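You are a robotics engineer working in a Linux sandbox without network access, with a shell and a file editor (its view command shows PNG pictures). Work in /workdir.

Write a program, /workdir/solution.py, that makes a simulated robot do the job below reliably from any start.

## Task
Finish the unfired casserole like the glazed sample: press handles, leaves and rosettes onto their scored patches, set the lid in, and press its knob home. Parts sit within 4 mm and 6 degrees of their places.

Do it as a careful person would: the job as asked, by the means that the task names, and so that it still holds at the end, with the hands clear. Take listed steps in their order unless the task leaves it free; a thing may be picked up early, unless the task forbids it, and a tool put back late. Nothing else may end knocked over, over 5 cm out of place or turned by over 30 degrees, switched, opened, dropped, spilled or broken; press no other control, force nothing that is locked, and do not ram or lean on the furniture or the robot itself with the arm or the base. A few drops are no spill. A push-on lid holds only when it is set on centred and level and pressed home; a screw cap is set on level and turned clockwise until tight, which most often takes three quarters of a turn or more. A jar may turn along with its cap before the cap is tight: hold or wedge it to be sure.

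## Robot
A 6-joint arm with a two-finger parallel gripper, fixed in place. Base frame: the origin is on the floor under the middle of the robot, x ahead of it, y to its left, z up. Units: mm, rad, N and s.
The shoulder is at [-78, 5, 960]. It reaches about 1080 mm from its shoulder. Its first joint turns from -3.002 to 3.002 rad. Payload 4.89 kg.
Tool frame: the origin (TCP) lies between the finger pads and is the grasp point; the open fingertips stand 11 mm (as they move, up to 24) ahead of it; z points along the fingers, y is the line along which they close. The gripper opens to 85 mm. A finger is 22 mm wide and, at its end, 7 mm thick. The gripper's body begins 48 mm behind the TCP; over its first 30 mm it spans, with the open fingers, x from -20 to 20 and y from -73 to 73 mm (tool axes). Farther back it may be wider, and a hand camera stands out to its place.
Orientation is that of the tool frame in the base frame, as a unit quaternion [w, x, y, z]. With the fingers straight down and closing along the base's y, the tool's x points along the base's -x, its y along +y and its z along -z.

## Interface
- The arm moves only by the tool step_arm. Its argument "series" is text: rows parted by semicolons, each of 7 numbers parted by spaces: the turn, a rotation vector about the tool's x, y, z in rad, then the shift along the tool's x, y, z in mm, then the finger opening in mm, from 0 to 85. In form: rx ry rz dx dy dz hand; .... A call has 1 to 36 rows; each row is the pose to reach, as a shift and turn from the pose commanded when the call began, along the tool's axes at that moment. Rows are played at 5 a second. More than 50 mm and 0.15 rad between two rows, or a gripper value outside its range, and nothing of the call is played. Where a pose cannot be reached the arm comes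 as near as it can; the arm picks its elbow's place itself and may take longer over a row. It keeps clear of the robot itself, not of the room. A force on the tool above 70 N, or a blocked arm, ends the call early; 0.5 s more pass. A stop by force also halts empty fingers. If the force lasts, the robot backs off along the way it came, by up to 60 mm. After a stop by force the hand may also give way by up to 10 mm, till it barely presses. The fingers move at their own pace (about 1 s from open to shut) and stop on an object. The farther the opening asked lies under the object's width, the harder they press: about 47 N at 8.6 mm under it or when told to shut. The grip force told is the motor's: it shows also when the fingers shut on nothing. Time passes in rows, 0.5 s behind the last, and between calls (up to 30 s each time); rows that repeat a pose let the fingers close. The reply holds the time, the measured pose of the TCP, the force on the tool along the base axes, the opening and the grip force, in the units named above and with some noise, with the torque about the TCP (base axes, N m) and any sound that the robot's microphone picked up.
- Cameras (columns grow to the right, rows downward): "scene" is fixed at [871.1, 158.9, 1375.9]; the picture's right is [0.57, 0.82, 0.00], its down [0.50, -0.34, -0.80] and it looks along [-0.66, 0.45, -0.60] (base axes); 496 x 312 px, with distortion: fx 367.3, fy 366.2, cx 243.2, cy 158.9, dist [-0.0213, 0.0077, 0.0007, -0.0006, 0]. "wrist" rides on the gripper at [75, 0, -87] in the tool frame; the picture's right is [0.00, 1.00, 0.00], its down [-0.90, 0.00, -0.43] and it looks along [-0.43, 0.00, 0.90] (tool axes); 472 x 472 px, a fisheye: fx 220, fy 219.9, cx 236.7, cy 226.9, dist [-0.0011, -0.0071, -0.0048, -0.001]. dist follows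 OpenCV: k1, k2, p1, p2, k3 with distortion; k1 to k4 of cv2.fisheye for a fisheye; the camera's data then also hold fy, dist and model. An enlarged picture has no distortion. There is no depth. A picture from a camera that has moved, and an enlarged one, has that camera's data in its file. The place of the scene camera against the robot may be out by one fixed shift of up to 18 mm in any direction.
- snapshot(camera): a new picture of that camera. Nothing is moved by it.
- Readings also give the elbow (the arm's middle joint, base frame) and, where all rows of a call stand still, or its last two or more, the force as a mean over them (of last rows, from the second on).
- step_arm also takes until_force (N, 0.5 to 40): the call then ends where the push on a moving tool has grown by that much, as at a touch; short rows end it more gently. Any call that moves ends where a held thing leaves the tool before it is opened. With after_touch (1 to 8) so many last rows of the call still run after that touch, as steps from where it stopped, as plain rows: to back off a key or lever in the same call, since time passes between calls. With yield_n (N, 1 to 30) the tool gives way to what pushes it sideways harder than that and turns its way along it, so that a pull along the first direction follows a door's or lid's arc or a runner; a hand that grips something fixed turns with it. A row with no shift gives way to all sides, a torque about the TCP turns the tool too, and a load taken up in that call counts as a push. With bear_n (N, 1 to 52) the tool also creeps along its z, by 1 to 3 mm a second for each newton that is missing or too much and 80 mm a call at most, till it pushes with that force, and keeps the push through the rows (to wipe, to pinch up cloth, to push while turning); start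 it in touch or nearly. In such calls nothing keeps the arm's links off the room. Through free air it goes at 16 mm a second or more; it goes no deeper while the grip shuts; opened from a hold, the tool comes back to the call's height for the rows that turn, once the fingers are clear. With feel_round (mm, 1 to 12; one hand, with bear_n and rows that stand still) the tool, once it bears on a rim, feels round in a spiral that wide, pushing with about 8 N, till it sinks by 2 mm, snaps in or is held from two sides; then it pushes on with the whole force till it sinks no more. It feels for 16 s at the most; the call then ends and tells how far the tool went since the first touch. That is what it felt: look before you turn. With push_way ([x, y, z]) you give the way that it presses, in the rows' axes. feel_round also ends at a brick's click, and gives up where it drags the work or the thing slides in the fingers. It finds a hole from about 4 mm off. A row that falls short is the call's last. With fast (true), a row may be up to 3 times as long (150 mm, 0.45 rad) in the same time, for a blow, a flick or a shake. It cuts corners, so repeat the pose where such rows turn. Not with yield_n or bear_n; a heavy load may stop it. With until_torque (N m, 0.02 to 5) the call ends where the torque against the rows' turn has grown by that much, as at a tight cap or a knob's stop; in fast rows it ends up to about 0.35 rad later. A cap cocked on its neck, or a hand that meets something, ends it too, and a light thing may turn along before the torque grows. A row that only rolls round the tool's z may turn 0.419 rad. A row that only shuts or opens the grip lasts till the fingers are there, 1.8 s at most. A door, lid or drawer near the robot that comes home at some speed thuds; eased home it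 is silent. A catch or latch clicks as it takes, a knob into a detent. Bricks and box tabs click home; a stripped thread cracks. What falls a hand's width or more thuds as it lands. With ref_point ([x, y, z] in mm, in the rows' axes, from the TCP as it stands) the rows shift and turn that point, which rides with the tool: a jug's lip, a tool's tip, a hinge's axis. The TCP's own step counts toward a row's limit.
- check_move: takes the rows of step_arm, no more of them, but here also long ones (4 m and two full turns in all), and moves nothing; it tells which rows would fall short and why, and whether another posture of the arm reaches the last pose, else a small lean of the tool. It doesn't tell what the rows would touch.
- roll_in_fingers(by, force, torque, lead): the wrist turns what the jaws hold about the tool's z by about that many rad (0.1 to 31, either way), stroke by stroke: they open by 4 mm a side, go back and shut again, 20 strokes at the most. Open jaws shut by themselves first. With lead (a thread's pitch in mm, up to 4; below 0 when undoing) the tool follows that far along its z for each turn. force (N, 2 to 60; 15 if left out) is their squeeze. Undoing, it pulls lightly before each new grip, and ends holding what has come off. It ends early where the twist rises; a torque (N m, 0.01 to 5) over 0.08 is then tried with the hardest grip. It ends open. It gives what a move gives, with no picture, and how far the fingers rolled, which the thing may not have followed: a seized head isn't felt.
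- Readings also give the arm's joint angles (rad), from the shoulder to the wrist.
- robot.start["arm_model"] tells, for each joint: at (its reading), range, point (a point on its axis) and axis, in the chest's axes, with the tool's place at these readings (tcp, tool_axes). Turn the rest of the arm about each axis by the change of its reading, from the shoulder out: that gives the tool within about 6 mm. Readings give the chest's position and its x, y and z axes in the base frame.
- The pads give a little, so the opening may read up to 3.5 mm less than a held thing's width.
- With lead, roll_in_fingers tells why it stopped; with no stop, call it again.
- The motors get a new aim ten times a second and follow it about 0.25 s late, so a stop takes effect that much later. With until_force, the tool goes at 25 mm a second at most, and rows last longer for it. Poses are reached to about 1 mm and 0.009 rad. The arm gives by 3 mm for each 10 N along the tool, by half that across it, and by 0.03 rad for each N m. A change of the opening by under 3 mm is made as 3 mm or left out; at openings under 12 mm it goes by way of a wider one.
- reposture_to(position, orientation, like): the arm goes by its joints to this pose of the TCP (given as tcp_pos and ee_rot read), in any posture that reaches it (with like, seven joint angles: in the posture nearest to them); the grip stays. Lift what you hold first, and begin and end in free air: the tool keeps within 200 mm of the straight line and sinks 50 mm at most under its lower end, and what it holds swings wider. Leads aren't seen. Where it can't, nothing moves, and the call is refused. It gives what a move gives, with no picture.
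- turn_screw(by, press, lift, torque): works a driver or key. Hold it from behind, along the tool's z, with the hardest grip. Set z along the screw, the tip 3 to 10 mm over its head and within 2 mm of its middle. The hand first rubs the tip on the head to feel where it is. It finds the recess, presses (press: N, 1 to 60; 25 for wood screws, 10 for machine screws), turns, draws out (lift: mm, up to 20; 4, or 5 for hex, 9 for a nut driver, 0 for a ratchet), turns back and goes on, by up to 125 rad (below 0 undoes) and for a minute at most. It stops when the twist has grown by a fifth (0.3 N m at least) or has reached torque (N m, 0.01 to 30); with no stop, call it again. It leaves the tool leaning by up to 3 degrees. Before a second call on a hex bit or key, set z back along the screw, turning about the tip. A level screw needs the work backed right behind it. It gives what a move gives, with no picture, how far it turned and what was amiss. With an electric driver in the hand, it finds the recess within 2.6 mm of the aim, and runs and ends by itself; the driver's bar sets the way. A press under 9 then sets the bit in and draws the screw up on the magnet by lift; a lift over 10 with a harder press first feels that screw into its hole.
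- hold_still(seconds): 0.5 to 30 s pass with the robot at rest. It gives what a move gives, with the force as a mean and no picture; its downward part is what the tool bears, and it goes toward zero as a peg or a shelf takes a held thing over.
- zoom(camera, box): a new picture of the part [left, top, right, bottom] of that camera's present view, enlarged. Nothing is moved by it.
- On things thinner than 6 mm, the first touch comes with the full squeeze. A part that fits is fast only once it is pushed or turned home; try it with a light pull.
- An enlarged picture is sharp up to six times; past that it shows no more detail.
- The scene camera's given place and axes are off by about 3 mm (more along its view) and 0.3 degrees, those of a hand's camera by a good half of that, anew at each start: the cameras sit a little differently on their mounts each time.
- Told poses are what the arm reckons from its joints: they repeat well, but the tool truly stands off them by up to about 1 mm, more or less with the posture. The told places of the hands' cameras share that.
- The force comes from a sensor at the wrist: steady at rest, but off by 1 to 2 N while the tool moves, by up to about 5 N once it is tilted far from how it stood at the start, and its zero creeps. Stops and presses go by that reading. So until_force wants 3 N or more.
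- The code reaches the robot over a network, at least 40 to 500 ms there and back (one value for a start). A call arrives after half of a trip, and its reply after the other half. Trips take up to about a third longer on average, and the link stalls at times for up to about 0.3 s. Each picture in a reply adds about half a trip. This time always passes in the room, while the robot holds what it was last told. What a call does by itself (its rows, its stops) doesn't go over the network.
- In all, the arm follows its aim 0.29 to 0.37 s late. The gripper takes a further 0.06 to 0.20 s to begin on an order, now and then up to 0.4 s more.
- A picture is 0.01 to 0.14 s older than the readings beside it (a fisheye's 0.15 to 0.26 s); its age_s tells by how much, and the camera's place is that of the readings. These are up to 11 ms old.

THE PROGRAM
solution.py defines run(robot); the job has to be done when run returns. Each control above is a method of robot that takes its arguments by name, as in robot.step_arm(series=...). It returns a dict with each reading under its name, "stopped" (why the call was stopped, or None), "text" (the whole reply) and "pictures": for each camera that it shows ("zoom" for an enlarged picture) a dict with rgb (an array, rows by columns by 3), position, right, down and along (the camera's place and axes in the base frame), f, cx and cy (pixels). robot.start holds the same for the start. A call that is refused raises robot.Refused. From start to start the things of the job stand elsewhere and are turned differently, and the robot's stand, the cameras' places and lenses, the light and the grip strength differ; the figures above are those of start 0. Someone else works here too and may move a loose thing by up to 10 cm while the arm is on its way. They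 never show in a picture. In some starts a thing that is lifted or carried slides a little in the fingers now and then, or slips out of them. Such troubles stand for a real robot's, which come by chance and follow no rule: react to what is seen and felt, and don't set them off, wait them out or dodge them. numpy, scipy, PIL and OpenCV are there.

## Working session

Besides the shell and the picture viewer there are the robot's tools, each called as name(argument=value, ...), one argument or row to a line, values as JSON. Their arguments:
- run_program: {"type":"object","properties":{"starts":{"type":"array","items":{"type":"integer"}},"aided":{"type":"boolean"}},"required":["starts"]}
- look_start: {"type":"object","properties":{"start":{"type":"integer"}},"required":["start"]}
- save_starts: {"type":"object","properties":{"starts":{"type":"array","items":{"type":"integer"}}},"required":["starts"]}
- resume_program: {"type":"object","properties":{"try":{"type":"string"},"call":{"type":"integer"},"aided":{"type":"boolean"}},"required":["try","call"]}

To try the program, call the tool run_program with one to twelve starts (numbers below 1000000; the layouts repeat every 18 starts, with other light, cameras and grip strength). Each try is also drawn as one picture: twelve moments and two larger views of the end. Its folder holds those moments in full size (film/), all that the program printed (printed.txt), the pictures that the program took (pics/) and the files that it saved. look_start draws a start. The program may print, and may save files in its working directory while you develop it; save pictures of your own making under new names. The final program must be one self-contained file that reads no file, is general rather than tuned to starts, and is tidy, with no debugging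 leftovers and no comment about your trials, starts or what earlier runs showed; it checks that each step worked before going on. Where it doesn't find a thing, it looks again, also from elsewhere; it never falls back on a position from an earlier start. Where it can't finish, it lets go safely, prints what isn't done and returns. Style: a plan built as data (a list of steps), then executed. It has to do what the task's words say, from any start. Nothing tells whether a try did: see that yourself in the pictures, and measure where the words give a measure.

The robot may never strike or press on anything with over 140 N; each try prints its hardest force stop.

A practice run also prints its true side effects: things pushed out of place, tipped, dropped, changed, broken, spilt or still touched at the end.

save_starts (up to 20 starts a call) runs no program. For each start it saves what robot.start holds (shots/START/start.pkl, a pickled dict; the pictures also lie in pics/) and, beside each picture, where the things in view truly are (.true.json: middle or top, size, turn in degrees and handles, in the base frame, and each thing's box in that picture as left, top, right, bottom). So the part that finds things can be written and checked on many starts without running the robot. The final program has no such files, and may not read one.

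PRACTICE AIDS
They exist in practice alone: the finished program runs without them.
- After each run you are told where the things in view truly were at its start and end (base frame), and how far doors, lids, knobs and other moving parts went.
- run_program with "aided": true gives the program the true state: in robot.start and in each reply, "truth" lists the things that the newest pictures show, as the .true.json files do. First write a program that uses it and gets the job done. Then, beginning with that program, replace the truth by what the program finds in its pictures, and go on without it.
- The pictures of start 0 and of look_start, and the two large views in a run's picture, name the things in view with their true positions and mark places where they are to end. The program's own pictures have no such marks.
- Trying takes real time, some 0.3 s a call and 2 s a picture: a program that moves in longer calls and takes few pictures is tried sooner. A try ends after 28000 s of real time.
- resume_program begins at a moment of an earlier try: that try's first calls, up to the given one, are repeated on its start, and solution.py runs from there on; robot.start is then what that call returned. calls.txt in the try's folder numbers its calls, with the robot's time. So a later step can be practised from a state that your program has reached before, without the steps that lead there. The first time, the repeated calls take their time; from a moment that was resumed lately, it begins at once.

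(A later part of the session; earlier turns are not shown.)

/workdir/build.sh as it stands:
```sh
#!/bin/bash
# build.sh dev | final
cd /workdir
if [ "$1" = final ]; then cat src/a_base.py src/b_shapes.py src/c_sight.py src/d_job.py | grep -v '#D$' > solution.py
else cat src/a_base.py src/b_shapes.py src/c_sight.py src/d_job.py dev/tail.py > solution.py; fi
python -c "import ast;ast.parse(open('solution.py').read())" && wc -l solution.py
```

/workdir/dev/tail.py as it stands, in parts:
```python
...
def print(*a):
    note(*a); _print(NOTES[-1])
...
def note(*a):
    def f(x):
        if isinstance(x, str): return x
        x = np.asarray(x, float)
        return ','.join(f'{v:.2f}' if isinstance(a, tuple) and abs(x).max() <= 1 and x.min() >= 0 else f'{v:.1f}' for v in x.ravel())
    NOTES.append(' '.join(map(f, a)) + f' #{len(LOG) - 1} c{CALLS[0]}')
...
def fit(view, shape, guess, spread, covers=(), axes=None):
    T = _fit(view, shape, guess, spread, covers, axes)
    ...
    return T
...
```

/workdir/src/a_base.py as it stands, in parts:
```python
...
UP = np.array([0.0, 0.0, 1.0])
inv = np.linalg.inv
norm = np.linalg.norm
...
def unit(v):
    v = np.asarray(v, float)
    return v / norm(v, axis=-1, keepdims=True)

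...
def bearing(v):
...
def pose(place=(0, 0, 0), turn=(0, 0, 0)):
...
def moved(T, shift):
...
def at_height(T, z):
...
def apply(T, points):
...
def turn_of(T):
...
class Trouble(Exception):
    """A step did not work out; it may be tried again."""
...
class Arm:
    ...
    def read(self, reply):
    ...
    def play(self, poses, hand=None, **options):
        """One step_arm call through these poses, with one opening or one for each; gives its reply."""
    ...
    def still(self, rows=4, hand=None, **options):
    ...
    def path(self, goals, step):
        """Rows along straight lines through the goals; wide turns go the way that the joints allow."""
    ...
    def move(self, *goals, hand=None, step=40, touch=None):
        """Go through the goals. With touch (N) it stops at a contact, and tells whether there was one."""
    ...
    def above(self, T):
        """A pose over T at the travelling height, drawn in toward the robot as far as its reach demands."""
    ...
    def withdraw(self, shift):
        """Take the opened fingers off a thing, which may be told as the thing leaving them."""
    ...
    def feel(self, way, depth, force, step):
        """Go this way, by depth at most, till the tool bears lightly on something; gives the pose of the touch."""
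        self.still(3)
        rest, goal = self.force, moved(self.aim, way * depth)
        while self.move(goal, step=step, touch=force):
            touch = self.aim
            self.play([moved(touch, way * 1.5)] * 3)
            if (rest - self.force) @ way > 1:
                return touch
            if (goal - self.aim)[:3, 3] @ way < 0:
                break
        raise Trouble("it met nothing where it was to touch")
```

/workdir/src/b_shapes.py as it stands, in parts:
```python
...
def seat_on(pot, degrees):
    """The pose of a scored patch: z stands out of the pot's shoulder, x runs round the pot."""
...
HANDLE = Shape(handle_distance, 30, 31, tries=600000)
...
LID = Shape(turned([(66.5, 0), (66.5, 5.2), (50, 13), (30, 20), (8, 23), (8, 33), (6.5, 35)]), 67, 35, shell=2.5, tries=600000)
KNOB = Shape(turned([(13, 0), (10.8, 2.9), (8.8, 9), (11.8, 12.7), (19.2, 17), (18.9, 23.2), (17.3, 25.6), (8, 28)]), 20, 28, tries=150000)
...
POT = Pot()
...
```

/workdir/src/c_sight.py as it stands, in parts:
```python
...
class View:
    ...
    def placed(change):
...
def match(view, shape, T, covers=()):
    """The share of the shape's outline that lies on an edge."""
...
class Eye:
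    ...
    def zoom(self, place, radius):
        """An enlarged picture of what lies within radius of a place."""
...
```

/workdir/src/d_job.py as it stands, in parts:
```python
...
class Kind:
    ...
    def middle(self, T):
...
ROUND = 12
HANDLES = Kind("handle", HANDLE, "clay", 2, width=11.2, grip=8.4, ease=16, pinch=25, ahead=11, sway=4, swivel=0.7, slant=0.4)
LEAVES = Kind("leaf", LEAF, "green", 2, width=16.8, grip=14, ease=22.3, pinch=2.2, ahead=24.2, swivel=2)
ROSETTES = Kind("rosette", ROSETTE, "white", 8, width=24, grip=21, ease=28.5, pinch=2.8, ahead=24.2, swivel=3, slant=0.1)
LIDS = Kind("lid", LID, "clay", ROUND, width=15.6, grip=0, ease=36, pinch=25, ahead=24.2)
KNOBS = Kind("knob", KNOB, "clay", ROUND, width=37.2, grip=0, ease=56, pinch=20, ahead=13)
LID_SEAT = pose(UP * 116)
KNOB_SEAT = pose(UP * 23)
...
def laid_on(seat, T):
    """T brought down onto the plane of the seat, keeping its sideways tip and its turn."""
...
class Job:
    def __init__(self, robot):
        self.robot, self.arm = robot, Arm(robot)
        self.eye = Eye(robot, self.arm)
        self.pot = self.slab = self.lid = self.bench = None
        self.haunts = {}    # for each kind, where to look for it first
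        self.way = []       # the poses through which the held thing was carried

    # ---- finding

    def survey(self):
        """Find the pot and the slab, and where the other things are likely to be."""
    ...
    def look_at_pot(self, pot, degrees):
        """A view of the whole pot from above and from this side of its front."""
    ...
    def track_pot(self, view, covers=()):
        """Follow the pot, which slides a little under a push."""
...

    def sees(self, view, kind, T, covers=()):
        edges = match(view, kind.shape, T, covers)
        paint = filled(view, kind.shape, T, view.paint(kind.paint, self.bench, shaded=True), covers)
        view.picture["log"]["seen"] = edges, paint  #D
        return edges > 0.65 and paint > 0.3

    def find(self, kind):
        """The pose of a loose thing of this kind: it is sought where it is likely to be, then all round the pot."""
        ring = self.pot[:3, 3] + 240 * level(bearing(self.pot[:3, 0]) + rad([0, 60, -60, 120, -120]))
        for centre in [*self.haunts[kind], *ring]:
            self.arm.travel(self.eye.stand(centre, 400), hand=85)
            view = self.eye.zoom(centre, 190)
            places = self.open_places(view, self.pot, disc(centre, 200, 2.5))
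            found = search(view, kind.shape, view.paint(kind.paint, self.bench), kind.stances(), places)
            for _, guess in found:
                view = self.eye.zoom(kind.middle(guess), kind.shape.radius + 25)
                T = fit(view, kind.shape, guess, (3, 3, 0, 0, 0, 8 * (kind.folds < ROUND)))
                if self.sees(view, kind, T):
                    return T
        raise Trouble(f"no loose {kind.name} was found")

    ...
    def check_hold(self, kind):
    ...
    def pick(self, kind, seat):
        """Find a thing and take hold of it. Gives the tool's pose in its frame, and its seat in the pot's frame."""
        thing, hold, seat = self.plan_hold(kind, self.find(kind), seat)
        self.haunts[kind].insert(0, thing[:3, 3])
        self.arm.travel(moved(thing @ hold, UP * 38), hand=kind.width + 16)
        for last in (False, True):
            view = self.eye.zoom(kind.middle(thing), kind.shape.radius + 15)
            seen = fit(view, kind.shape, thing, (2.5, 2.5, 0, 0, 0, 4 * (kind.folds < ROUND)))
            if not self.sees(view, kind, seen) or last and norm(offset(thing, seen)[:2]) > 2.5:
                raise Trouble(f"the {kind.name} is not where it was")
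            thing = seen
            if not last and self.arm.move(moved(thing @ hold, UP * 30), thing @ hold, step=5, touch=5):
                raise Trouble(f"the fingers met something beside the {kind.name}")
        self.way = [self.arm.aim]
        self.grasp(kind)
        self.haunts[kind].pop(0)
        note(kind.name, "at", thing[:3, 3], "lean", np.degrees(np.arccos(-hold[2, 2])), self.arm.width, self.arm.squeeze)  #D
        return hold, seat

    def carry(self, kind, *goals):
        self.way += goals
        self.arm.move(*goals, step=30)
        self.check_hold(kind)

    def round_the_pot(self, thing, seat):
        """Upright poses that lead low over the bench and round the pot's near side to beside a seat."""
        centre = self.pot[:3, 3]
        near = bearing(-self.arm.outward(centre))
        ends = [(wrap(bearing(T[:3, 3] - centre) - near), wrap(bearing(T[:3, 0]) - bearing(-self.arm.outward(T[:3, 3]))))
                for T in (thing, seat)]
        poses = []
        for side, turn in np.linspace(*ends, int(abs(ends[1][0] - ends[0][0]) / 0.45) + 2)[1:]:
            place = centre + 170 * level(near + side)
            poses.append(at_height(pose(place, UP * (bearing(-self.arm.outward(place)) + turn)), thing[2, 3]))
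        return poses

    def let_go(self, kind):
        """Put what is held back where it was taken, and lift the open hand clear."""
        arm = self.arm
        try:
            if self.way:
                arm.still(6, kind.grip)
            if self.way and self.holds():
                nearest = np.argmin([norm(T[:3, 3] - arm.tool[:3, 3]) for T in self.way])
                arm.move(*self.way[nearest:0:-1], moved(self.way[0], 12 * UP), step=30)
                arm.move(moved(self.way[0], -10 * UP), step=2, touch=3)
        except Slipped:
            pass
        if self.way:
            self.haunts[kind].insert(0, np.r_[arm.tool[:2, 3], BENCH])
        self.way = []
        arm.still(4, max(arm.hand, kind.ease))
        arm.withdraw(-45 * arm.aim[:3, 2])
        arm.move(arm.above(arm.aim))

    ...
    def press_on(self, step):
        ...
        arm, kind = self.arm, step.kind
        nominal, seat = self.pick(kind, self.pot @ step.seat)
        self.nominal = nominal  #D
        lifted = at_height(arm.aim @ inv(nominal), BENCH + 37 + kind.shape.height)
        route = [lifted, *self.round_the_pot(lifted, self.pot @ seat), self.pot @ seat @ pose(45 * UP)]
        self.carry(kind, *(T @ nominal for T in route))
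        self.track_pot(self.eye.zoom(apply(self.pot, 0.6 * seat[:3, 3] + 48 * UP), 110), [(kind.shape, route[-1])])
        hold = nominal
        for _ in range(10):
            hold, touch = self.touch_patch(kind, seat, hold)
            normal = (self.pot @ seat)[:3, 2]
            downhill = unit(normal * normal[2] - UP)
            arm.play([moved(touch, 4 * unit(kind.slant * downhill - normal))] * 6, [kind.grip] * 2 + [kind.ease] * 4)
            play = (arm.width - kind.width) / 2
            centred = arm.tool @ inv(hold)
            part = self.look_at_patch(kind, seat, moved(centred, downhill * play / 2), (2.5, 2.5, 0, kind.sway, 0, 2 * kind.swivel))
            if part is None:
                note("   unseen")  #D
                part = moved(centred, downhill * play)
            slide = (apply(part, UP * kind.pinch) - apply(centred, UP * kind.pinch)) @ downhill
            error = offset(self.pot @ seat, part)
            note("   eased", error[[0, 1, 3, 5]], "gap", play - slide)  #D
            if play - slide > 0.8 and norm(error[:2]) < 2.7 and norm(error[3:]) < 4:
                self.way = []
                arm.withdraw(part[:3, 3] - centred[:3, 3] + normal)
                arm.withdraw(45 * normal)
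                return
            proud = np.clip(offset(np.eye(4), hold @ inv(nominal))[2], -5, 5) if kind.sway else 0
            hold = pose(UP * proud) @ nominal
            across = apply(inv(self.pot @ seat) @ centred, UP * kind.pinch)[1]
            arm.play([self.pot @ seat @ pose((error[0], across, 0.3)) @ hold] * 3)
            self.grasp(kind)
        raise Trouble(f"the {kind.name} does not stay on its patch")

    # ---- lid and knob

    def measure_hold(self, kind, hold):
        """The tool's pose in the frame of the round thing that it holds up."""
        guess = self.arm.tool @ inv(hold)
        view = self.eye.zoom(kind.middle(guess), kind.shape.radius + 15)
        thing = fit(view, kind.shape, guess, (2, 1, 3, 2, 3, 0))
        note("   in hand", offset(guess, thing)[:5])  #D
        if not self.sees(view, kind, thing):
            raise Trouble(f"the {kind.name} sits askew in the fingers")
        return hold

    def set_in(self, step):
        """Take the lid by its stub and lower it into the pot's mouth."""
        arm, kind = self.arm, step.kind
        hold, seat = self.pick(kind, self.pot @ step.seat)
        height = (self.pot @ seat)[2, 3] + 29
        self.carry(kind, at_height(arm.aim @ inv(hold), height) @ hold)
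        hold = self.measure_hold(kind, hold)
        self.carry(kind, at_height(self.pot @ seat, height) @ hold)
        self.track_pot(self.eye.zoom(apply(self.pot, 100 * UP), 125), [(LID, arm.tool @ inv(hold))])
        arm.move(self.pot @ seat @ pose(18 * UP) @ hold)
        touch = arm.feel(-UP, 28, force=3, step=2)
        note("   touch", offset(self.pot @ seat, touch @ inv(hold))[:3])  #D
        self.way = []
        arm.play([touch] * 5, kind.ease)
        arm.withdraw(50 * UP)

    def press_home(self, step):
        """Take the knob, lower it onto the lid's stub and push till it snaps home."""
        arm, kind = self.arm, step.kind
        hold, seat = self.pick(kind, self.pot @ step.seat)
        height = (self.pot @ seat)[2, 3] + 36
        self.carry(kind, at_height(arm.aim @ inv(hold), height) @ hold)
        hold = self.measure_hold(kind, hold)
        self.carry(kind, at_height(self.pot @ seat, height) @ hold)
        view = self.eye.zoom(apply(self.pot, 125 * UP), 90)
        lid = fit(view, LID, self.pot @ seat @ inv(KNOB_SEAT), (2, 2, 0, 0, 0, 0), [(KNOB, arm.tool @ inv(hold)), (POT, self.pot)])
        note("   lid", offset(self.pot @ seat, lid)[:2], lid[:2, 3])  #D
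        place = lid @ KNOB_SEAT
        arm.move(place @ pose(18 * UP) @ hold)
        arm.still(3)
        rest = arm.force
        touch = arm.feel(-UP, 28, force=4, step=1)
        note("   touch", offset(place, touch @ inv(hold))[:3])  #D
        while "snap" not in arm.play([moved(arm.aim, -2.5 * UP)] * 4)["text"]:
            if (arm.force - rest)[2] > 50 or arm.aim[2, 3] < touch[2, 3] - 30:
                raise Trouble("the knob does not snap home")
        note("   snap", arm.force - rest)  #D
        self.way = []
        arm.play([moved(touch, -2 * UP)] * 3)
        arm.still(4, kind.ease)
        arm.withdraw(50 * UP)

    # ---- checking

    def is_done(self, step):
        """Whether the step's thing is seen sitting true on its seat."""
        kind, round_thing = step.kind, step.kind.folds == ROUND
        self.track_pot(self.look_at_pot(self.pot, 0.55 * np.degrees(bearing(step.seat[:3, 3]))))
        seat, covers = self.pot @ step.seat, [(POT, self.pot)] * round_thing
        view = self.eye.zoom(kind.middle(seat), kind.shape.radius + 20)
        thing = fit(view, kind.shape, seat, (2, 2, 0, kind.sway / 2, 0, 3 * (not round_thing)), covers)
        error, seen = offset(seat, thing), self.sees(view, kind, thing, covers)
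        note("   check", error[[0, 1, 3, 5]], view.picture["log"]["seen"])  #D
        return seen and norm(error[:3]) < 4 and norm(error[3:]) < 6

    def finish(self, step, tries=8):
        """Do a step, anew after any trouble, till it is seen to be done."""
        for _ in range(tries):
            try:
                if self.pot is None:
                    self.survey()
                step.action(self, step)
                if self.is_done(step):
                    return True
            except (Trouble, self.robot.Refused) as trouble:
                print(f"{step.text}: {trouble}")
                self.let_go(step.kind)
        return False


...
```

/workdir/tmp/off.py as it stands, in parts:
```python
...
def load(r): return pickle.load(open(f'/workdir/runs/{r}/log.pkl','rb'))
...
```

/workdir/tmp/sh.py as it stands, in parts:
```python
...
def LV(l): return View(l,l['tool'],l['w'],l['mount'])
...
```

```bash
cd /workdir && cat > tmp/st.py <<'E'
import sys,pickle,glob,numpy as np,collections
S=collections.defaultdict(list)
for pat in sys.argv[1:]:
  for f in sorted(glob.glob(f'runs/{pat}*/log.pkl')):
    for i,l in enumerate(pickle.load(open(f,'rb'))):
        if 'seen' in l: S[(l['fits'][0][0],' '.join(l['tag'].split()[:1]))].append((*l['seen'],f.split('/')[1][4:].replace('start','')+f'#{i}'))
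for k in sorted(S):
    e=np.array([x[0] for x in S[k] if x[1]>.3]); print(*k,len(S[k]),'hist .3..1:',np.histogram(e,np.arange(.3,1.06,.05))[0].tolist(),'paint',np.histogram([x[1] for x in S[k] if x[0]>.65],[0,.3,.5,.7,1.01])[0].tolist())
E
python tmp/st.py 046 047
```

```text
HANDLE find 33 hist .3..1: [0, 0, 0, 0, 0, 0, 0, 0, 0, 0, 0, 12, 18, 3, 0] paint [0, 0, 0, 33]
HANDLE is_done 30 hist .3..1: [0, 0, 0, 0, 0, 0, 0, 1, 12, 13, 4, 0, 0, 0, 0] paint [0, 0, 0, 30]
HANDLE look_at_patch 65 hist .3..1: [0, 0, 0, 0, 0, 0, 0, 0, 2, 6, 9, 19, 25, 4, 0] paint [0, 0, 0, 65]
HANDLE pick 63 hist .3..1: [0, 0, 0, 0, 0, 0, 0, 0, 0, 0, 0, 14, 27, 19, 0] paint [0, 0, 0, 60]
KNOB find 208 hist .3..1: [50, 34, 17, 3, 6, 0, 2, 0, 0, 0, 0, 0, 0, 0, 19] paint [0, 0, 0, 19]
KNOB is_done 11 hist .3..1: [0, 0, 0, 0, 0, 0, 1, 2, 2, 4, 2, 0, 0, 0, 0] paint [0, 0, 0, 10]
KNOB measure_hold 11 hist .3..1: [0, 0, 0, 0, 0, 0, 0, 0, 2, 3, 2, 2, 2, 0, 0] paint [0, 0, 0, 11]
KNOB pick 38 hist .3..1: [0, 0, 0, 0, 0, 0, 8, 0, 5, 3, 2, 2, 9, 9, 0] paint [0, 0, 0, 30]
LEAF find 32 hist .3..1: [0, 0, 0, 0, 0, 0, 0, 0, 0, 0, 0, 0, 6, 25, 1] paint [0, 0, 0, 32]
LEAF is_done 30 hist .3..1: [0, 0, 0, 0, 0, 0, 0, 0, 0, 0, 0, 0, 0, 27, 3] paint [0, 0, 0, 30]
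LEAF look_at_patch 62 hist .3..1: [0, 0, 0, 0, 0, 0, 0, 0, 0, 0, 1, 5, 22, 32, 2] paint [0, 0, 0, 62]
LEAF pick 62 hist .3..1: [0, 0, 0, 0, 0, 0, 0, 0, 0, 0, 0, 0, 0, 46, 14] paint [0, 0, 0, 60]
LID find 12 hist .3..1: [0, 0, 0, 0, 0, 0, 0, 0, 0, 0, 0, 0, 0, 10, 2] paint [0, 0, 0, 12]
LID is_done 12 hist .3..1: [0, 0, 0, 0, 0, 0, 0, 0, 0, 0, 0, 1, 9, 2, 0] paint [0, 0, 0, 12]
LID measure_hold 12 hist .3..1: [0, 0, 0, 0, 0, 0, 0, 0, 0, 0, 0, 0, 1, 9, 2] paint [0, 0, 0, 12]
LID pick 24 hist .3..1: [0, 0, 0, 0, 0, 0, 0, 0, 0, 0, 0, 0, 11, 10, 3] paint [0, 0, 0, 24]
ROSETTE find 101 hist .3..1: [14, 6, 2, 0, 0, 0, 0, 0, 0, 0, 0, 0, 0, 7, 39] paint [0, 0, 0, 46]
ROSETTE is_done 30 hist .3..1: [0, 0, 0, 0, 0, 0, 0, 0, 0, 1, 12, 10, 4, 0, 0] paint [0, 0, 0, 27]
ROSETTE look_at_patch 155 hist .3..1: [0, 0, 0, 0, 0, 0, 0, 0, 0, 1, 10, 24, 88, 31, 1] paint [0, 0, 6, 149]
ROSETTE pick 92 hist .3..1: [0, 0, 0, 0, 0, 1, 7, 1, 8, 6, 1, 4, 4, 59, 1] paint [0, 0, 0, 84]
```

```bash
cd /workdir && python - <<'E'
import json,glob,numpy as np
for s in range(0,18):
    fs=glob.glob(f'shots/{s}/**/*.true.json',recursive=True)
    T=[]
    for f in fs:
        x=json.load(open(f)); x=x if isinstance(x,list) else [v for v in x.values() if isinstance(v,list)][0]
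        T+=[t for t in x if t['name'] not in [u['name'] for u in T]]
    P=[t for t in T if t['name']=='unfired casserole']
    if not P: print(s,[t['name'] for t in T]); continue
    c=np.array(P[0]['centre'][:2]); a=np.radians(-135); out=[]
    for t in T:
        if t['name'] in('unfired casserole','loop handle','clay leaf','clay rosette') or 'witness' in t['name']: continue
        d=np.array(t['centre'][:2])-c; out.append(f"{t['name'].split()[-1]}({d@[np.cos(a),np.sin(a)]:.0f},{d@[-np.sin(a),np.cos(a)]:.0f})")
    print(s,c,*out)
E
```

```text
0 ['loop handle', 'loop handle', 'clay leaf', 'clay leaf', 'clay rosette', 'clay rosette', 'knobless lid', 'clay knob']
1 ['loop handle', 'loop handle', 'clay leaf', 'clay leaf', 'clay rosette', 'clay rosette', 'knobless lid', 'clay knob', 'white witness cone', 'pink witness cone', 'dark cone rack', 'three-point stilt']
2 [385. 605.] lid(4,-217) knob(143,-218) slab(-39,230)
3 [315. 605.] lid(-28,-221) knob(152,49) slab(7,219) gun(11,461)
4 ['loop handle', 'loop handle', 'clay leaf', 'clay leaf', 'clay rosette', 'clay rosette', 'knobless lid', 'clay knob', 'red tape gun']
5 ['loop handle', 'loop handle', 'clay leaf', 'clay leaf', 'clay rosette', 'clay rosette', 'knobless lid', 'clay knob', 'red tape gun', 'brown carton left bottom flap', 'brown carton front bottom flap', 'brown carton left wall']
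6 [173. 675.] lid(-81,-219) knob(157,-276) slab(13,228)
7 ['loop handle', 'loop handle', 'clay leaf', 'clay leaf', 'clay rosette', 'clay rosette', 'knobless lid', 'clay knob', 'red tape gun', 'brown carton left bottom flap', 'brown carton front bottom flap', 'brown carton left wall', 'brown carton', 'brown carton left top flap']
8 [315. 675.] lid(-5,-235) knob(141,-156) slab(28,233)
9 [385. 605.] lid(28,-247) knob(178,37) slab(61,235)
10 ['loop handle', 'loop handle', 'clay leaf', 'clay leaf', 'clay rosette', 'clay rosette', 'knobless lid', 'clay knob', 'white witness cone']
11 [279. 711.] lid(71,-231) knob(-139,-206) slab(22,224) gun(11,462)
12 ['loop handle', 'loop handle', 'clay leaf', 'clay leaf', 'clay rosette', 'clay rosette', 'knobless lid', 'clay knob', 'white witness cone']
13 [244. 675.] lid(-114,-227) knob(158,-107) slab(-12,231) gun(11,460)
14 [315. 605.] lid(-123,-239) knob(145,-221) slab(4,232) rack(100,-365)
15 [385. 675.] lid(88,-228) knob(152,47) slab(23,229) gun(10,461)
16 [244. 675.] lid(8,-229) knob(150,-113) slab(31,226) gun(11,460)
17 [350. 640.] lid(-119,-256) knob(85,-146) slab(43,233)
```

```bash
cd /workdir && cat > tmp/k3.py <<'E'
import sys; sys.argv=sys.argv[:1]
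exec(open('/workdir/tmp/sh.py').read())
for r in ['046_start0','046_start1','046_start2','047_start5','047_start7','047_start8','047_start10','047_start12','047_start13']:
    L=load(r); idx=[i for i,l in enumerate(L) if l['tag'].split()[0]=='is_done']; out=[]
    for name,S,z,ii in (('lid',LID,116,(idx[5]-1,idx[6]-1,idx[6],idx[7]-1)),('knob',KNOB,139,(idx[5]-1,idx[6],idx[7]-1,idx[7]))):
        out.append(name)
        for i in ii:
            P=L[i if L[i]['fits'][0][0]=='POT' else i-1]['fits'][0][1]; v=LV(L[i]); c=[(POT,P)]
            T=fit(v,S,P@pose(UP*z),(2,2,0,0,0,0),c); out.append(f'{match(v,S,T,c):.2f}')
    out.append('handle2 empty/full')
    for i in (idx[0]-1,idx[2]-1,idx[4]-1,idx[6]-1):
        P=L[i]['fits'][0][1]; v=LV(L[i]); T=fit(v,HANDLE,seat_on(P,-90),(2,2,0,2,0,3)); out.append(f'{match(v,HANDLE,T):.2f}')
    print(r,*out)
E
python tmp/k3.py
```

```text
046_start0 lid 0.66 0.96 0.92 0.89 knob 0.31 0.30 0.71 0.78 handle2 empty/full 0.28 0.76 0.81 0.84
046_start1 lid 0.64 0.97 0.96 0.86 knob 0.21 0.24 0.72 0.92 handle2 empty/full 0.25 0.71 0.86 0.80
046_start2 lid 0.74 0.99 0.92 0.86 knob 0.30 0.30 0.68 0.91 handle2 empty/full 0.16 0.57 0.82 0.83
047_start5 lid 0.76 0.97 0.93 0.90 knob 0.23 0.35 0.58 0.83 handle2 empty/full 0.16 0.58 0.84 0.85
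047_start7 lid 0.63 0.94 0.94 0.75 knob 0.24 0.24 0.76 0.87 handle2 empty/full 0.22 0.65 0.66 0.77
047_start8 lid 0.63 1.00 0.91 0.87 knob 0.16 0.21 0.64 0.89 handle2 empty/full 0.13 0.67 0.88 0.74
047_start10 lid 0.76 0.98 0.93 0.85 knob 0.31 0.22 0.77 0.95 handle2 empty/full 0.19 0.66 0.84 0.83
047_start12 lid 0.70 0.99 0.94 0.89 knob 0.28 0.34 0.66 0.81 handle2 empty/full 0.28 0.70 0.71 0.81
047_start13 lid 0.62 0.95 0.96 0.89 knob 0.26 0.29 0.72 0.71 handle2 empty/full 0.10 0.52 0.59 0.80
```

```bash
cd /workdir && for d in runs/046* runs/047*; do sed -n '/^lid at/,$p' $d/notes.txt | grep -E "in hand|touch|snap|lid " | grep -v -E "heard|set the|Not done" | sed -E 's/ #.*//; s/^ +//; s/lid at .* lean/lean/' | tr '\n' '|'; echo; done | grep .
```

```text
lean 20.0 15.6 37.2|in hand 0.1,-0.4,-0.1,0.1,0.3|touch -0.1,-0.5,0.1|in hand 0.7,0.6,1.2,4.9,2.8|lid 0.8,-1.1 387.2,680.0|touch -0.3,-0.1,1.7|snap -3.1,-5.2,31.0|
lean 0.00 16.0 50.9|in hand 1.0,-0.1,-0.6,-0.2,0.4|touch -0.1,0.3,0.3|
lean 0.00 16.0 51.0|in hand -0.3,-0.4,-1.2,-0.2,-0.1|touch -0.3,0.0,0.7|in hand 0.1,0.5,0.7,4.8,2.5|lid -0.5,-1.1 350.3,571.8|touch 0.1,0.3,1.6|snap -4.5,-2.4,32.3|
lean 10.0 16.1 48.6|in hand 0.4,0.6,-0.7,-0.8,-0.2|touch -0.5,-0.2,0.6|in hand 0.65,0.60,0.12,0.27,0.28|lid 2.4,-0.0 245.7,676.3|touch -0.2,0.1,0.7|snap -0.2,0.1,26.2|
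lean 0.00 15.9 50.2|in hand 0.1,-0.1,-0.3,0.1,0.2|touch -0.2,-0.2,-0.2|in hand 0.7,0.5,1.5,4.7,3.0|lid -0.2,-0.0 349.7,643.3|touch -0.2,0.4,1.4|snap -0.6,-6.8,33.5|
lean 10.0 15.6 46.7|in hand -0.6,0.1,-0.4,0.0,-0.1|touch -0.5,-0.6,0.2|in hand 1.5,-0.1,0.6,-0.4,-0.4|lid 0.1,-0.3 177.6,684.3|touch 0.2,-0.2,1.2|snap 0.7,-1.5,33.7|
lean 15.0 16.0 42.9|in hand -0.7,-0.8,-0.7,-0.3,-0.1|touch 0.7,-0.5,0.3|in hand -0.3,-0.6,-0.8,1.0,0.9|lid -0.1,-1.4 312.2,677.4|touch -0.2,0.3,0.9|snap -2.6,-1.2,31.4|
lean 0.00 16.1 37.1|in hand 0.4,0.1,-0.9,-0.2,-0.1|touch -0.2,0.5,0.3|in hand 1.6,0.1,0.8,0.2,-1.1|lid 0.2,-0.1 315.7,678.3|touch -0.3,-0.5,1.6|snap -0.2,-6.5,35.1|
lean 0.00 16.0 39.1|in hand 0.4,-1.0,-0.4,-0.3,-0.1|touch -0.1,0.2,0.3|in hand 1.0,-0.6,0.7,2.4,1.1|lid -0.0,-0.9 390.5,609.8|touch -0.7,-0.3,0.6|snap -1.3,0.3,22.8|sed: can't read runs/046_start0/notes.txt: No such file or directory
sed: can't read runs/046_start1/notes.txt: No such file or directory
sed: can't read runs/046_start2/notes.txt: No such file or directory
```

```bash
cd /workdir && cat > tmp/k4.py <<'E'
import sys; sys.argv=sys.argv[:1]
exec(open('/workdir/tmp/sh.py').read())
def offset(seat, T): return np.r_[apply(inv(seat), T[:3, 3]), np.degrees(turn_of(inv(seat) @ T))]
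for r in ['046_start0','046_start1','046_start2','047_start5','047_start6','047_start7','047_start8','047_start9','047_start10','047_start12','047_start13']:
    L=load(r); out=[]
    for l in L:
        if l['tag'].split()[0]=='measure_hold':
            s,T,g,_=l['fits'][0]; S=globals()[s]; v=LV(l)
            for G in (g, g@pose((3,0,-3),(0,.08,0))):
                T=fit(v,S,G,(3,.7,3,0,4,0),axes=G@pose(UP*22)); out+=[offset(g,T)[[0,1,2,4]],round(match(v,S,T),2)]
    print(*out)
E
python tmp/k4.py
```

```text
[ 0.9 -0.  -0.4 -0.7] 0.95 [ 0.9 -0.  -0.4 -0.7] 0.94 [-1.5  0.1 -1.3  0.6] 0.9 [-1.5  0.1 -1.3  0.5] 0.88
[ 0.2 -0.7 -0.7 -0.4] 0.97 [ 0.1 -0.8 -0.7 -0.1] 1.0 [-0.3 -0.4 -1.   0.7] 0.88 [-0.5 -0.4 -1.1  0.8] 0.9
[ 0.3 -0.4 -0.7  0.1] 0.99 [ 0.3 -0.4 -0.7  0.1] 0.99 [-0.3 -0.5 -0.1  0.7] 0.86 [-0.3 -0.5 -0.1  0.8] 0.87
[ 0.1 -0.1 -0.2  0.4] 1.0 [ 0.  -0.1 -0.3  0.5] 1.0 [ 0.2 -0.5  0.5  0.4] 0.81 [ 0.3 -0.5  0.5  0.5] 0.8
[-0.6  0.  -0.5 -0.1] 0.97 [-0.6  0.1 -0.5 -0.1] 0.97 [ 0.1 -0.  -0.3  0.7] 0.84 [ 0.1 -0.  -0.3  0.7] 0.85
[-0.7 -0.8 -0.7 -0.1] 0.94 [-0.7 -0.8 -0.7 -0. ] 0.95 [-0.5 -0.8 -1.   0.5] 0.93 [-0.5 -0.8 -1.   0.4] 0.93
[ 0.4  0.1 -0.9 -0.3] 0.98 [ 0.4  0.1 -0.9 -0.1] 0.98 [-0.2  0.1 -0.5  0.4] 0.85 [-0.2  0.  -0.5  0.5] 0.84
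[ 0.4 -1.  -0.5 -0.2] 0.99 [ 0.4 -1.  -0.5 -0.2] 0.99 [ 0.6 -0.9  0.3  0.1] 0.83 [ 0.5 -1.   0.2  0.6] 0.84
[ 0.1 -0.4 -0.   0.3] 0.96 [ 0.1 -0.3 -0.1  0.3] 0.97 [-0.3 -0.4 -0.2  0.3] 0.94 [-0.3 -0.4 -0.2  0.4] 0.94
[-0.3 -0.5 -1.2 -0.1] 0.96 [-0.3 -0.5 -1.2 -0. ] 0.97 [-1.  -0.5 -0.6  0.7] 0.88 [-0.9 -0.5 -0.5  0.6] 0.87
[ 0.4  0.5 -0.9 -0.1] 0.97 [ 0.4  0.5 -1.  -0.1] 0.97 [-0.2  0.5 -0.6  0.6] 0.86 [-0.2  0.5 -0.6  0.5] 0.84
```

```bash
cd /workdir && cat > tmp/k5.py <<'E'
import sys; sys.argv=sys.argv[:1]
exec(open('/workdir/tmp/sh.py').read())
def offset(seat, T): return np.r_[apply(inv(seat), T[:3, 3]), np.degrees(turn_of(inv(seat) @ T))]
for r in ['046_start0','046_start1','046_start2','047_start5','047_start6','047_start7','047_start8','047_start9','047_start10','047_start12','047_start13']:
    L=load(r); out=[]
    for l,l2 in zip(L,L[1:]):
        if l['tag'].split()[0]=='measure_hold':
            s,T,g,_=l['fits'][0]; S=globals()[s]; v=LV(l2); g=l2['tool']@inv(l['tool'])@g
            for G in (g, g@pose((3,0,-3),(0,.08,0))):
                T=fit(v,S,G,(3,.7,3,0,4,0),axes=G@pose(UP*22)); out+=[offset(g,T)[[0,1,2,4]],round(match(v,S,T),2)]
    print(*out)
E
python tmp/k5.py
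```

```text
[ 1.   0.3 -0.8  0.3] 0.86 [ 1.1  0.3 -0.7  0.1] 0.86 [-2.5  0.3 -3.1 -7.5] 0.65 [-1.8  0.4 -1.3  0.7] 0.72
[ 0.3 -0.5 -0.7 -0.2] 0.9 [ 0.3 -0.5 -0.7 -0.2] 0.89 [-0.3 -0.3 -1.5  0.4] 0.81 [-0.4 -0.3 -1.6  0.8] 0.82
[ 0.4 -0.  -0.3  0.1] 0.95 [ 0.4 -0.1 -0.4  0.4] 0.94 [-0.7 -0.2 -0.1  0.6] 0.87 [-0.9 -0.3 -0.1  0.8] 0.84
[ 0.5 -0.4  0.   0.2] 0.97 [ 0.5 -0.4  0.1  0.5] 0.98 [ 0.1 -0.1 -0.5  0. ] 0.79 [-0.  -0.  -0.5  0.4] 0.76
[-0.3 -0.2 -0.  -0.2] 0.96 [-0.3 -0.2 -0.1 -0.1] 0.96 [ 0.  -0.4 -0.8  0.2] 0.8 [ 0.  -0.4 -0.9  0.1] 0.82
[-0.4 -1.2 -1.   0.2] 0.92 [-0.4 -1.2 -1.1  0.2] 0.93 [-0.3 -0.8 -1.1  0.1] 0.84 [-0.4 -0.8 -1.1  0.3] 0.84
[ 0.5  0.3 -0.7 -0.2] 0.94 [ 0.5  0.3 -0.7 -0.1] 0.94 [-0.5 -0.1 -0.8  0.3] 0.82 [-0.3 -0.  -0.7  0.1] 0.84
[ 0.3 -1.1 -0.1 -0.4] 0.95 [ 0.3 -1.1 -0.2 -0.1] 0.95 [ 0.6 -0.7  0.2  0.4] 0.85 [ 0.6 -0.7  0.1  0.4] 0.86
[-0.1 -0.3 -0.5  0.2] 0.89 [-0.1 -0.3 -0.5  0.3] 0.87 [-0.6 -0.5 -0.7  0.7] 0.85 [-0.8 -0.6 -0.7  1.1] 0.83
[-0.  -0.7 -1.   0. ] 0.95 [-0.1 -0.7 -1.   0.1] 0.96 [-0.8 -0.6 -1.  -0.1] 0.81 [-0.9 -0.7 -1.1  0.1] 0.8
[ 0.9  0.2 -1.3  0.1] 0.94 [ 0.9  0.2 -1.3  0. ] 0.94 [-0.   0.7 -0.7 -0.2] 0.72 [-0.4  0.7 -0.9  0.3] 0.76
```

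```bash
cd /workdir && python - <<'E'
import re
p='src/d_job.py'; s=open(p).read()
def rep(a,b,n=1):
    global s
    assert s.count(a)>=1,a
    s=s.replace(a,b)
rep('ease=28.5, pinch=2.8, ahead=24.2, swivel=3, slant=0.1','ease=27.4, pinch=2.8, ahead=24.2, swivel=3, slant=0.25')
rep('''        self.way = []       # the poses through which the held thing was carried
''','''        self.way = []       # the poses through which the held thing was carried
        self.placed = []    # the steps whose things were left on their seats, in that order
''')
rep('''def sees(self, view, kind, T, covers=()):''','''def sees(self, view, kind, T, covers=(), least=0.58):''')
rep('return edges > 0.65 and paint > 0.3','return edges > least and paint > 0.3')
rep('''                if self.sees(view, kind, T):
                    return T''','''                if self.sees(view, kind, T, least=0.75):
                    return T''')
rep('if not self.sees(view, kind, seen) or last','if not self.sees(view, kind, seen, least=0.5) or last')
rep('self.arm.move(*goals, step=30)','self.arm.move(*goals, step=22)')
rep('centre + 170 * level','centre + 160 * level')
rep('''        for _ in range(10):
            hold, touch''','''        for depth in np.linspace(1.3, 4, 8):
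            hold, touch''')
rep('''            arm.play([moved(touch, 4 * unit(kind.slant * downhill - normal))] * 6, [kind.grip] * 2 + [kind.ease] * 4)
''','''            arm.play([moved(touch, depth * unit(kind.slant * downhill - normal))] * 3 + [touch] * 2)
            note("   force", (arm.force @ normal))  #D
            arm.play([touch] * 4 + [moved(touch, 1.2 * normal)] * 3, kind.ease)
''')
rep('''            centred = arm.tool @ inv(hold)
''','''            centred = laid_on(self.pot @ seat, arm.tool @ inv(hold))
''')
rep('''                self.way = []
                arm.withdraw(part[:3, 3] - centred[:3, 3] + normal)
''','''                self.leave(step)
                arm.withdraw(slide * downhill + normal)
''')
rep('''            arm.play([self.pot @ seat @ pose((error[0], across, 0.3)) @ hold] * 3)
''','''            again = self.pot @ seat @ pose((error[0], across, 0.3)) @ hold
            arm.play(arm.path([again], 5) + [again] * 2)
''')
rep('''    def let_go(self, kind):''','''    def leave(self, step):
        self.way = []
        self.placed.append(step)

    def let_go(self, kind):''')
i=s.index('    # ---- lid and knob')
s=s[:i]+'''    # ---- lid and knob

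    def measure_hold(self, kind, hold):
        """The tool's pose in the frame of the round thing that it holds up."""
        guess = self.arm.tool @ inv(hold)
        view = self.eye.zoom(kind.middle(guess), kind.shape.radius + 15)
        thing = fit(view, kind.shape, guess, (3, 0.7, 3, 0, 4, 0), axes=guess @ pose(UP * kind.pinch))
        note("   in hand", offset(guess, thing)[:5])  #D
        if not self.sees(view, kind, thing):
            raise Trouble(f"the {kind.name} sits askew in the fingers")
        return inv(thing) @ self.arm.tool

    def lower_onto(self, step, sight):
        """Take a round thing and rest it on its seat, which sight finds. Gives the tool's pose at the touch."""
        arm, kind = self.arm, step.kind
        hold, seat = self.pick(kind, self.pot @ step.seat)
        over = self.pot @ seat @ pose(32 * UP)
        self.carry(kind, at_height(arm.aim @ inv(hold), over[2, 3]) @ hold, over @ hold)
        for _ in range(4):
            hold = self.measure_hold(kind, hold)
            place = sight(seat, [(kind.shape, arm.tool @ inv(hold))])
            arm.move(place @ pose(18 * UP) @ hold)
            touch = arm.feel(-UP, 28, force=3, step=1.5)
            note("   touch", offset(place, touch @ inv(hold))[:3])  #D
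            if offset(place, touch @ inv(hold))[2] < 4:
                return touch
            arm.move(place @ pose(32 * UP) @ hold)
            self.check_hold(kind)
        raise Trouble(f"the {kind.name} does not go down onto its seat")

    def sight_mouth(self, seat, covers):
        self.track_pot(self.eye.zoom(apply(self.pot, 100 * UP), 125), covers)
        return self.pot @ seat

    def sight_stub(self, seat, covers):
        self.sight_mouth(seat, covers + [(LID, self.pot @ LID_SEAT)])
        view, covers = self.eye.zoom(apply(self.pot, 125 * UP), 90), covers + [(POT, self.pot)]
        lid = fit(view, LID, self.pot @ seat @ inv(KNOB_SEAT), (2, 2, 0, 0, 0, 0), covers)
        note("   lid", offset(self.pot @ seat, lid)[:2])  #D
        if not self.sees(view, LIDS, lid, covers):
            raise Trouble("the lid is not seen in the casserole")
        return lid @ KNOB_SEAT

    def set_in(self, step):
        """Take the lid by its stub and lower it into the pot's mouth."""
        touch = self.lower_onto(step, self.sight_mouth)
        self.leave(step)
        self.arm.play([touch] * 5, step.kind.ease)
        self.arm.withdraw(50 * UP)

    def press_home(self, step):
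        """Lower the knob onto the lid's stub and push till it snaps home."""
        arm = self.arm
        touch = self.lower_onto(step, self.sight_stub)
        rest = arm.force
        while "snap" not in arm.play([moved(arm.aim, -2.5 * UP)] * 4)["text"]:
            if (arm.force - rest)[2] > 48 or arm.aim[2, 3] < touch[2, 3] - 30:
                raise Trouble("the knob does not snap home")
        note("   snap", arm.force - rest)  #D
        self.leave(step)
        arm.play([moved(touch, -2 * UP)] * 3)
        arm.still(4, step.kind.ease)
        arm.withdraw(50 * UP)

    # ---- checking

    def is_done(self, step):
        """Whether the step's thing is seen sitting true on its seat, from one side or another."""
        kind, round_thing = step.kind, step.kind.folds == ROUND
        side = 0.55 * np.degrees(bearing(step.seat[:3, 3]))
        for degrees in (side, side - np.copysign(30, side)):
            self.track_pot(self.look_at_pot(self.pot, degrees))
            seat, covers = self.pot @ step.seat, [(POT, self.pot)] * round_thing
            view = self.eye.zoom(kind.middle(seat), kind.shape.radius + 20)
            thing = fit(view, kind.shape, seat, (2, 2, 0, kind.sway / 3, 0, 3 * (not round_thing)), covers)
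            error, seen = offset(seat, thing), self.sees(view, kind, thing, covers, 0.8 if kind is LIDS else 0.58)
            note("   check", error[[0, 1, 3, 5]], view.picture["log"]["seen"])  #D
            if seen and norm(error[:3]) < 4 and norm(error[3:]) < 6:
                return True
        return False

    def finish(self, step, tries=8):
        """Do a step, anew after any trouble, till it is seen to be done."""
        for _ in range(tries):
            try:
                if self.pot is None:
                    self.survey()
                if step not in self.placed:
                    step.action(self, step)
                if self.is_done(step):
                    return True
                self.placed.remove(step)
                print(f"{step.text}: the {step.kind.name} is not on its seat")
            except (Trouble, self.robot.Refused) as trouble:
                print(f"{step.text}: {trouble}")
                self.let_go(step.kind)
        return False

    def review(self, steps):
        """Go over these steps, doing again what has come undone, till a round finds them all done."""
        for _ in range(4):
            before = self.tried
            if not all(self.finish(step) for step in steps):
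                break
            if self.tried == before:
                return True
        return False


@dataclass(frozen=True, eq=False)
class Step:
    text: str
    action: callable
    kind: Kind
    seat: np.ndarray        # in the pot's frame
    review: bool = False    # whether all the work so far is looked over after it


PLAN = [
    Step("press on the first handle", Job.press_on, HANDLES, seat_on(np.eye(4), 90)),
    Step("press on the second handle", Job.press_on, HANDLES, seat_on(np.eye(4), -90)),
    Step("press on the first leaf", Job.press_on, LEAVES, seat_on(np.eye(4), 54)),
    Step("press on the second leaf", Job.press_on, LEAVES, seat_on(np.eye(4), -54)),
    Step("press on the first rosette", Job.press_on, ROSETTES, seat_on(np.eye(4), 18)),
    Step("press on the second rosette", Job.press_on, ROSETTES, seat_on(np.eye(4), -18), review=True),
    Step("set the lid in", Job.set_in, LIDS, LID_SEAT),
    Step("press the knob home", Job.press_home, KNOBS, LID_SEAT @ KNOB_SEAT, review=True),
]


def run(robot):
    job = Job(robot)
    for count, step in enumerate(PLAN, 1):
        if not job.finish(step) or step.review and not job.review(PLAN[:count]):
            print("Not done:", "; ".join(step.text for step in PLAN if step not in job.placed))
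            return
    job.arm.move(job.arm.above(job.arm.aim))
    print("The casserole is finished.")
'''
rep('''                    step.action(self, step)
''','''                    self.tried += 1
                    step.action(self, step)
''')
rep('''        self.placed = []    # the steps whose things were left on their seats, in that order
''','''        self.placed = []    # the steps whose things were left on their seats
        self.tried = 0      # how often a step has been begun
''')
open(p,'w').write(s)
p='src/a_base.py'; s=open(p).read()
rep('self.play([moved(touch, way * 1.5)] * 3)\n            if (rest - self.force) @ way > 1:','self.play([moved(touch, way)] * 3)\n            if (rest - self.force) @ way > 1:')
open(p,'w').write(s)
E
./build.sh dev
```

```text
1073 solution.py
```

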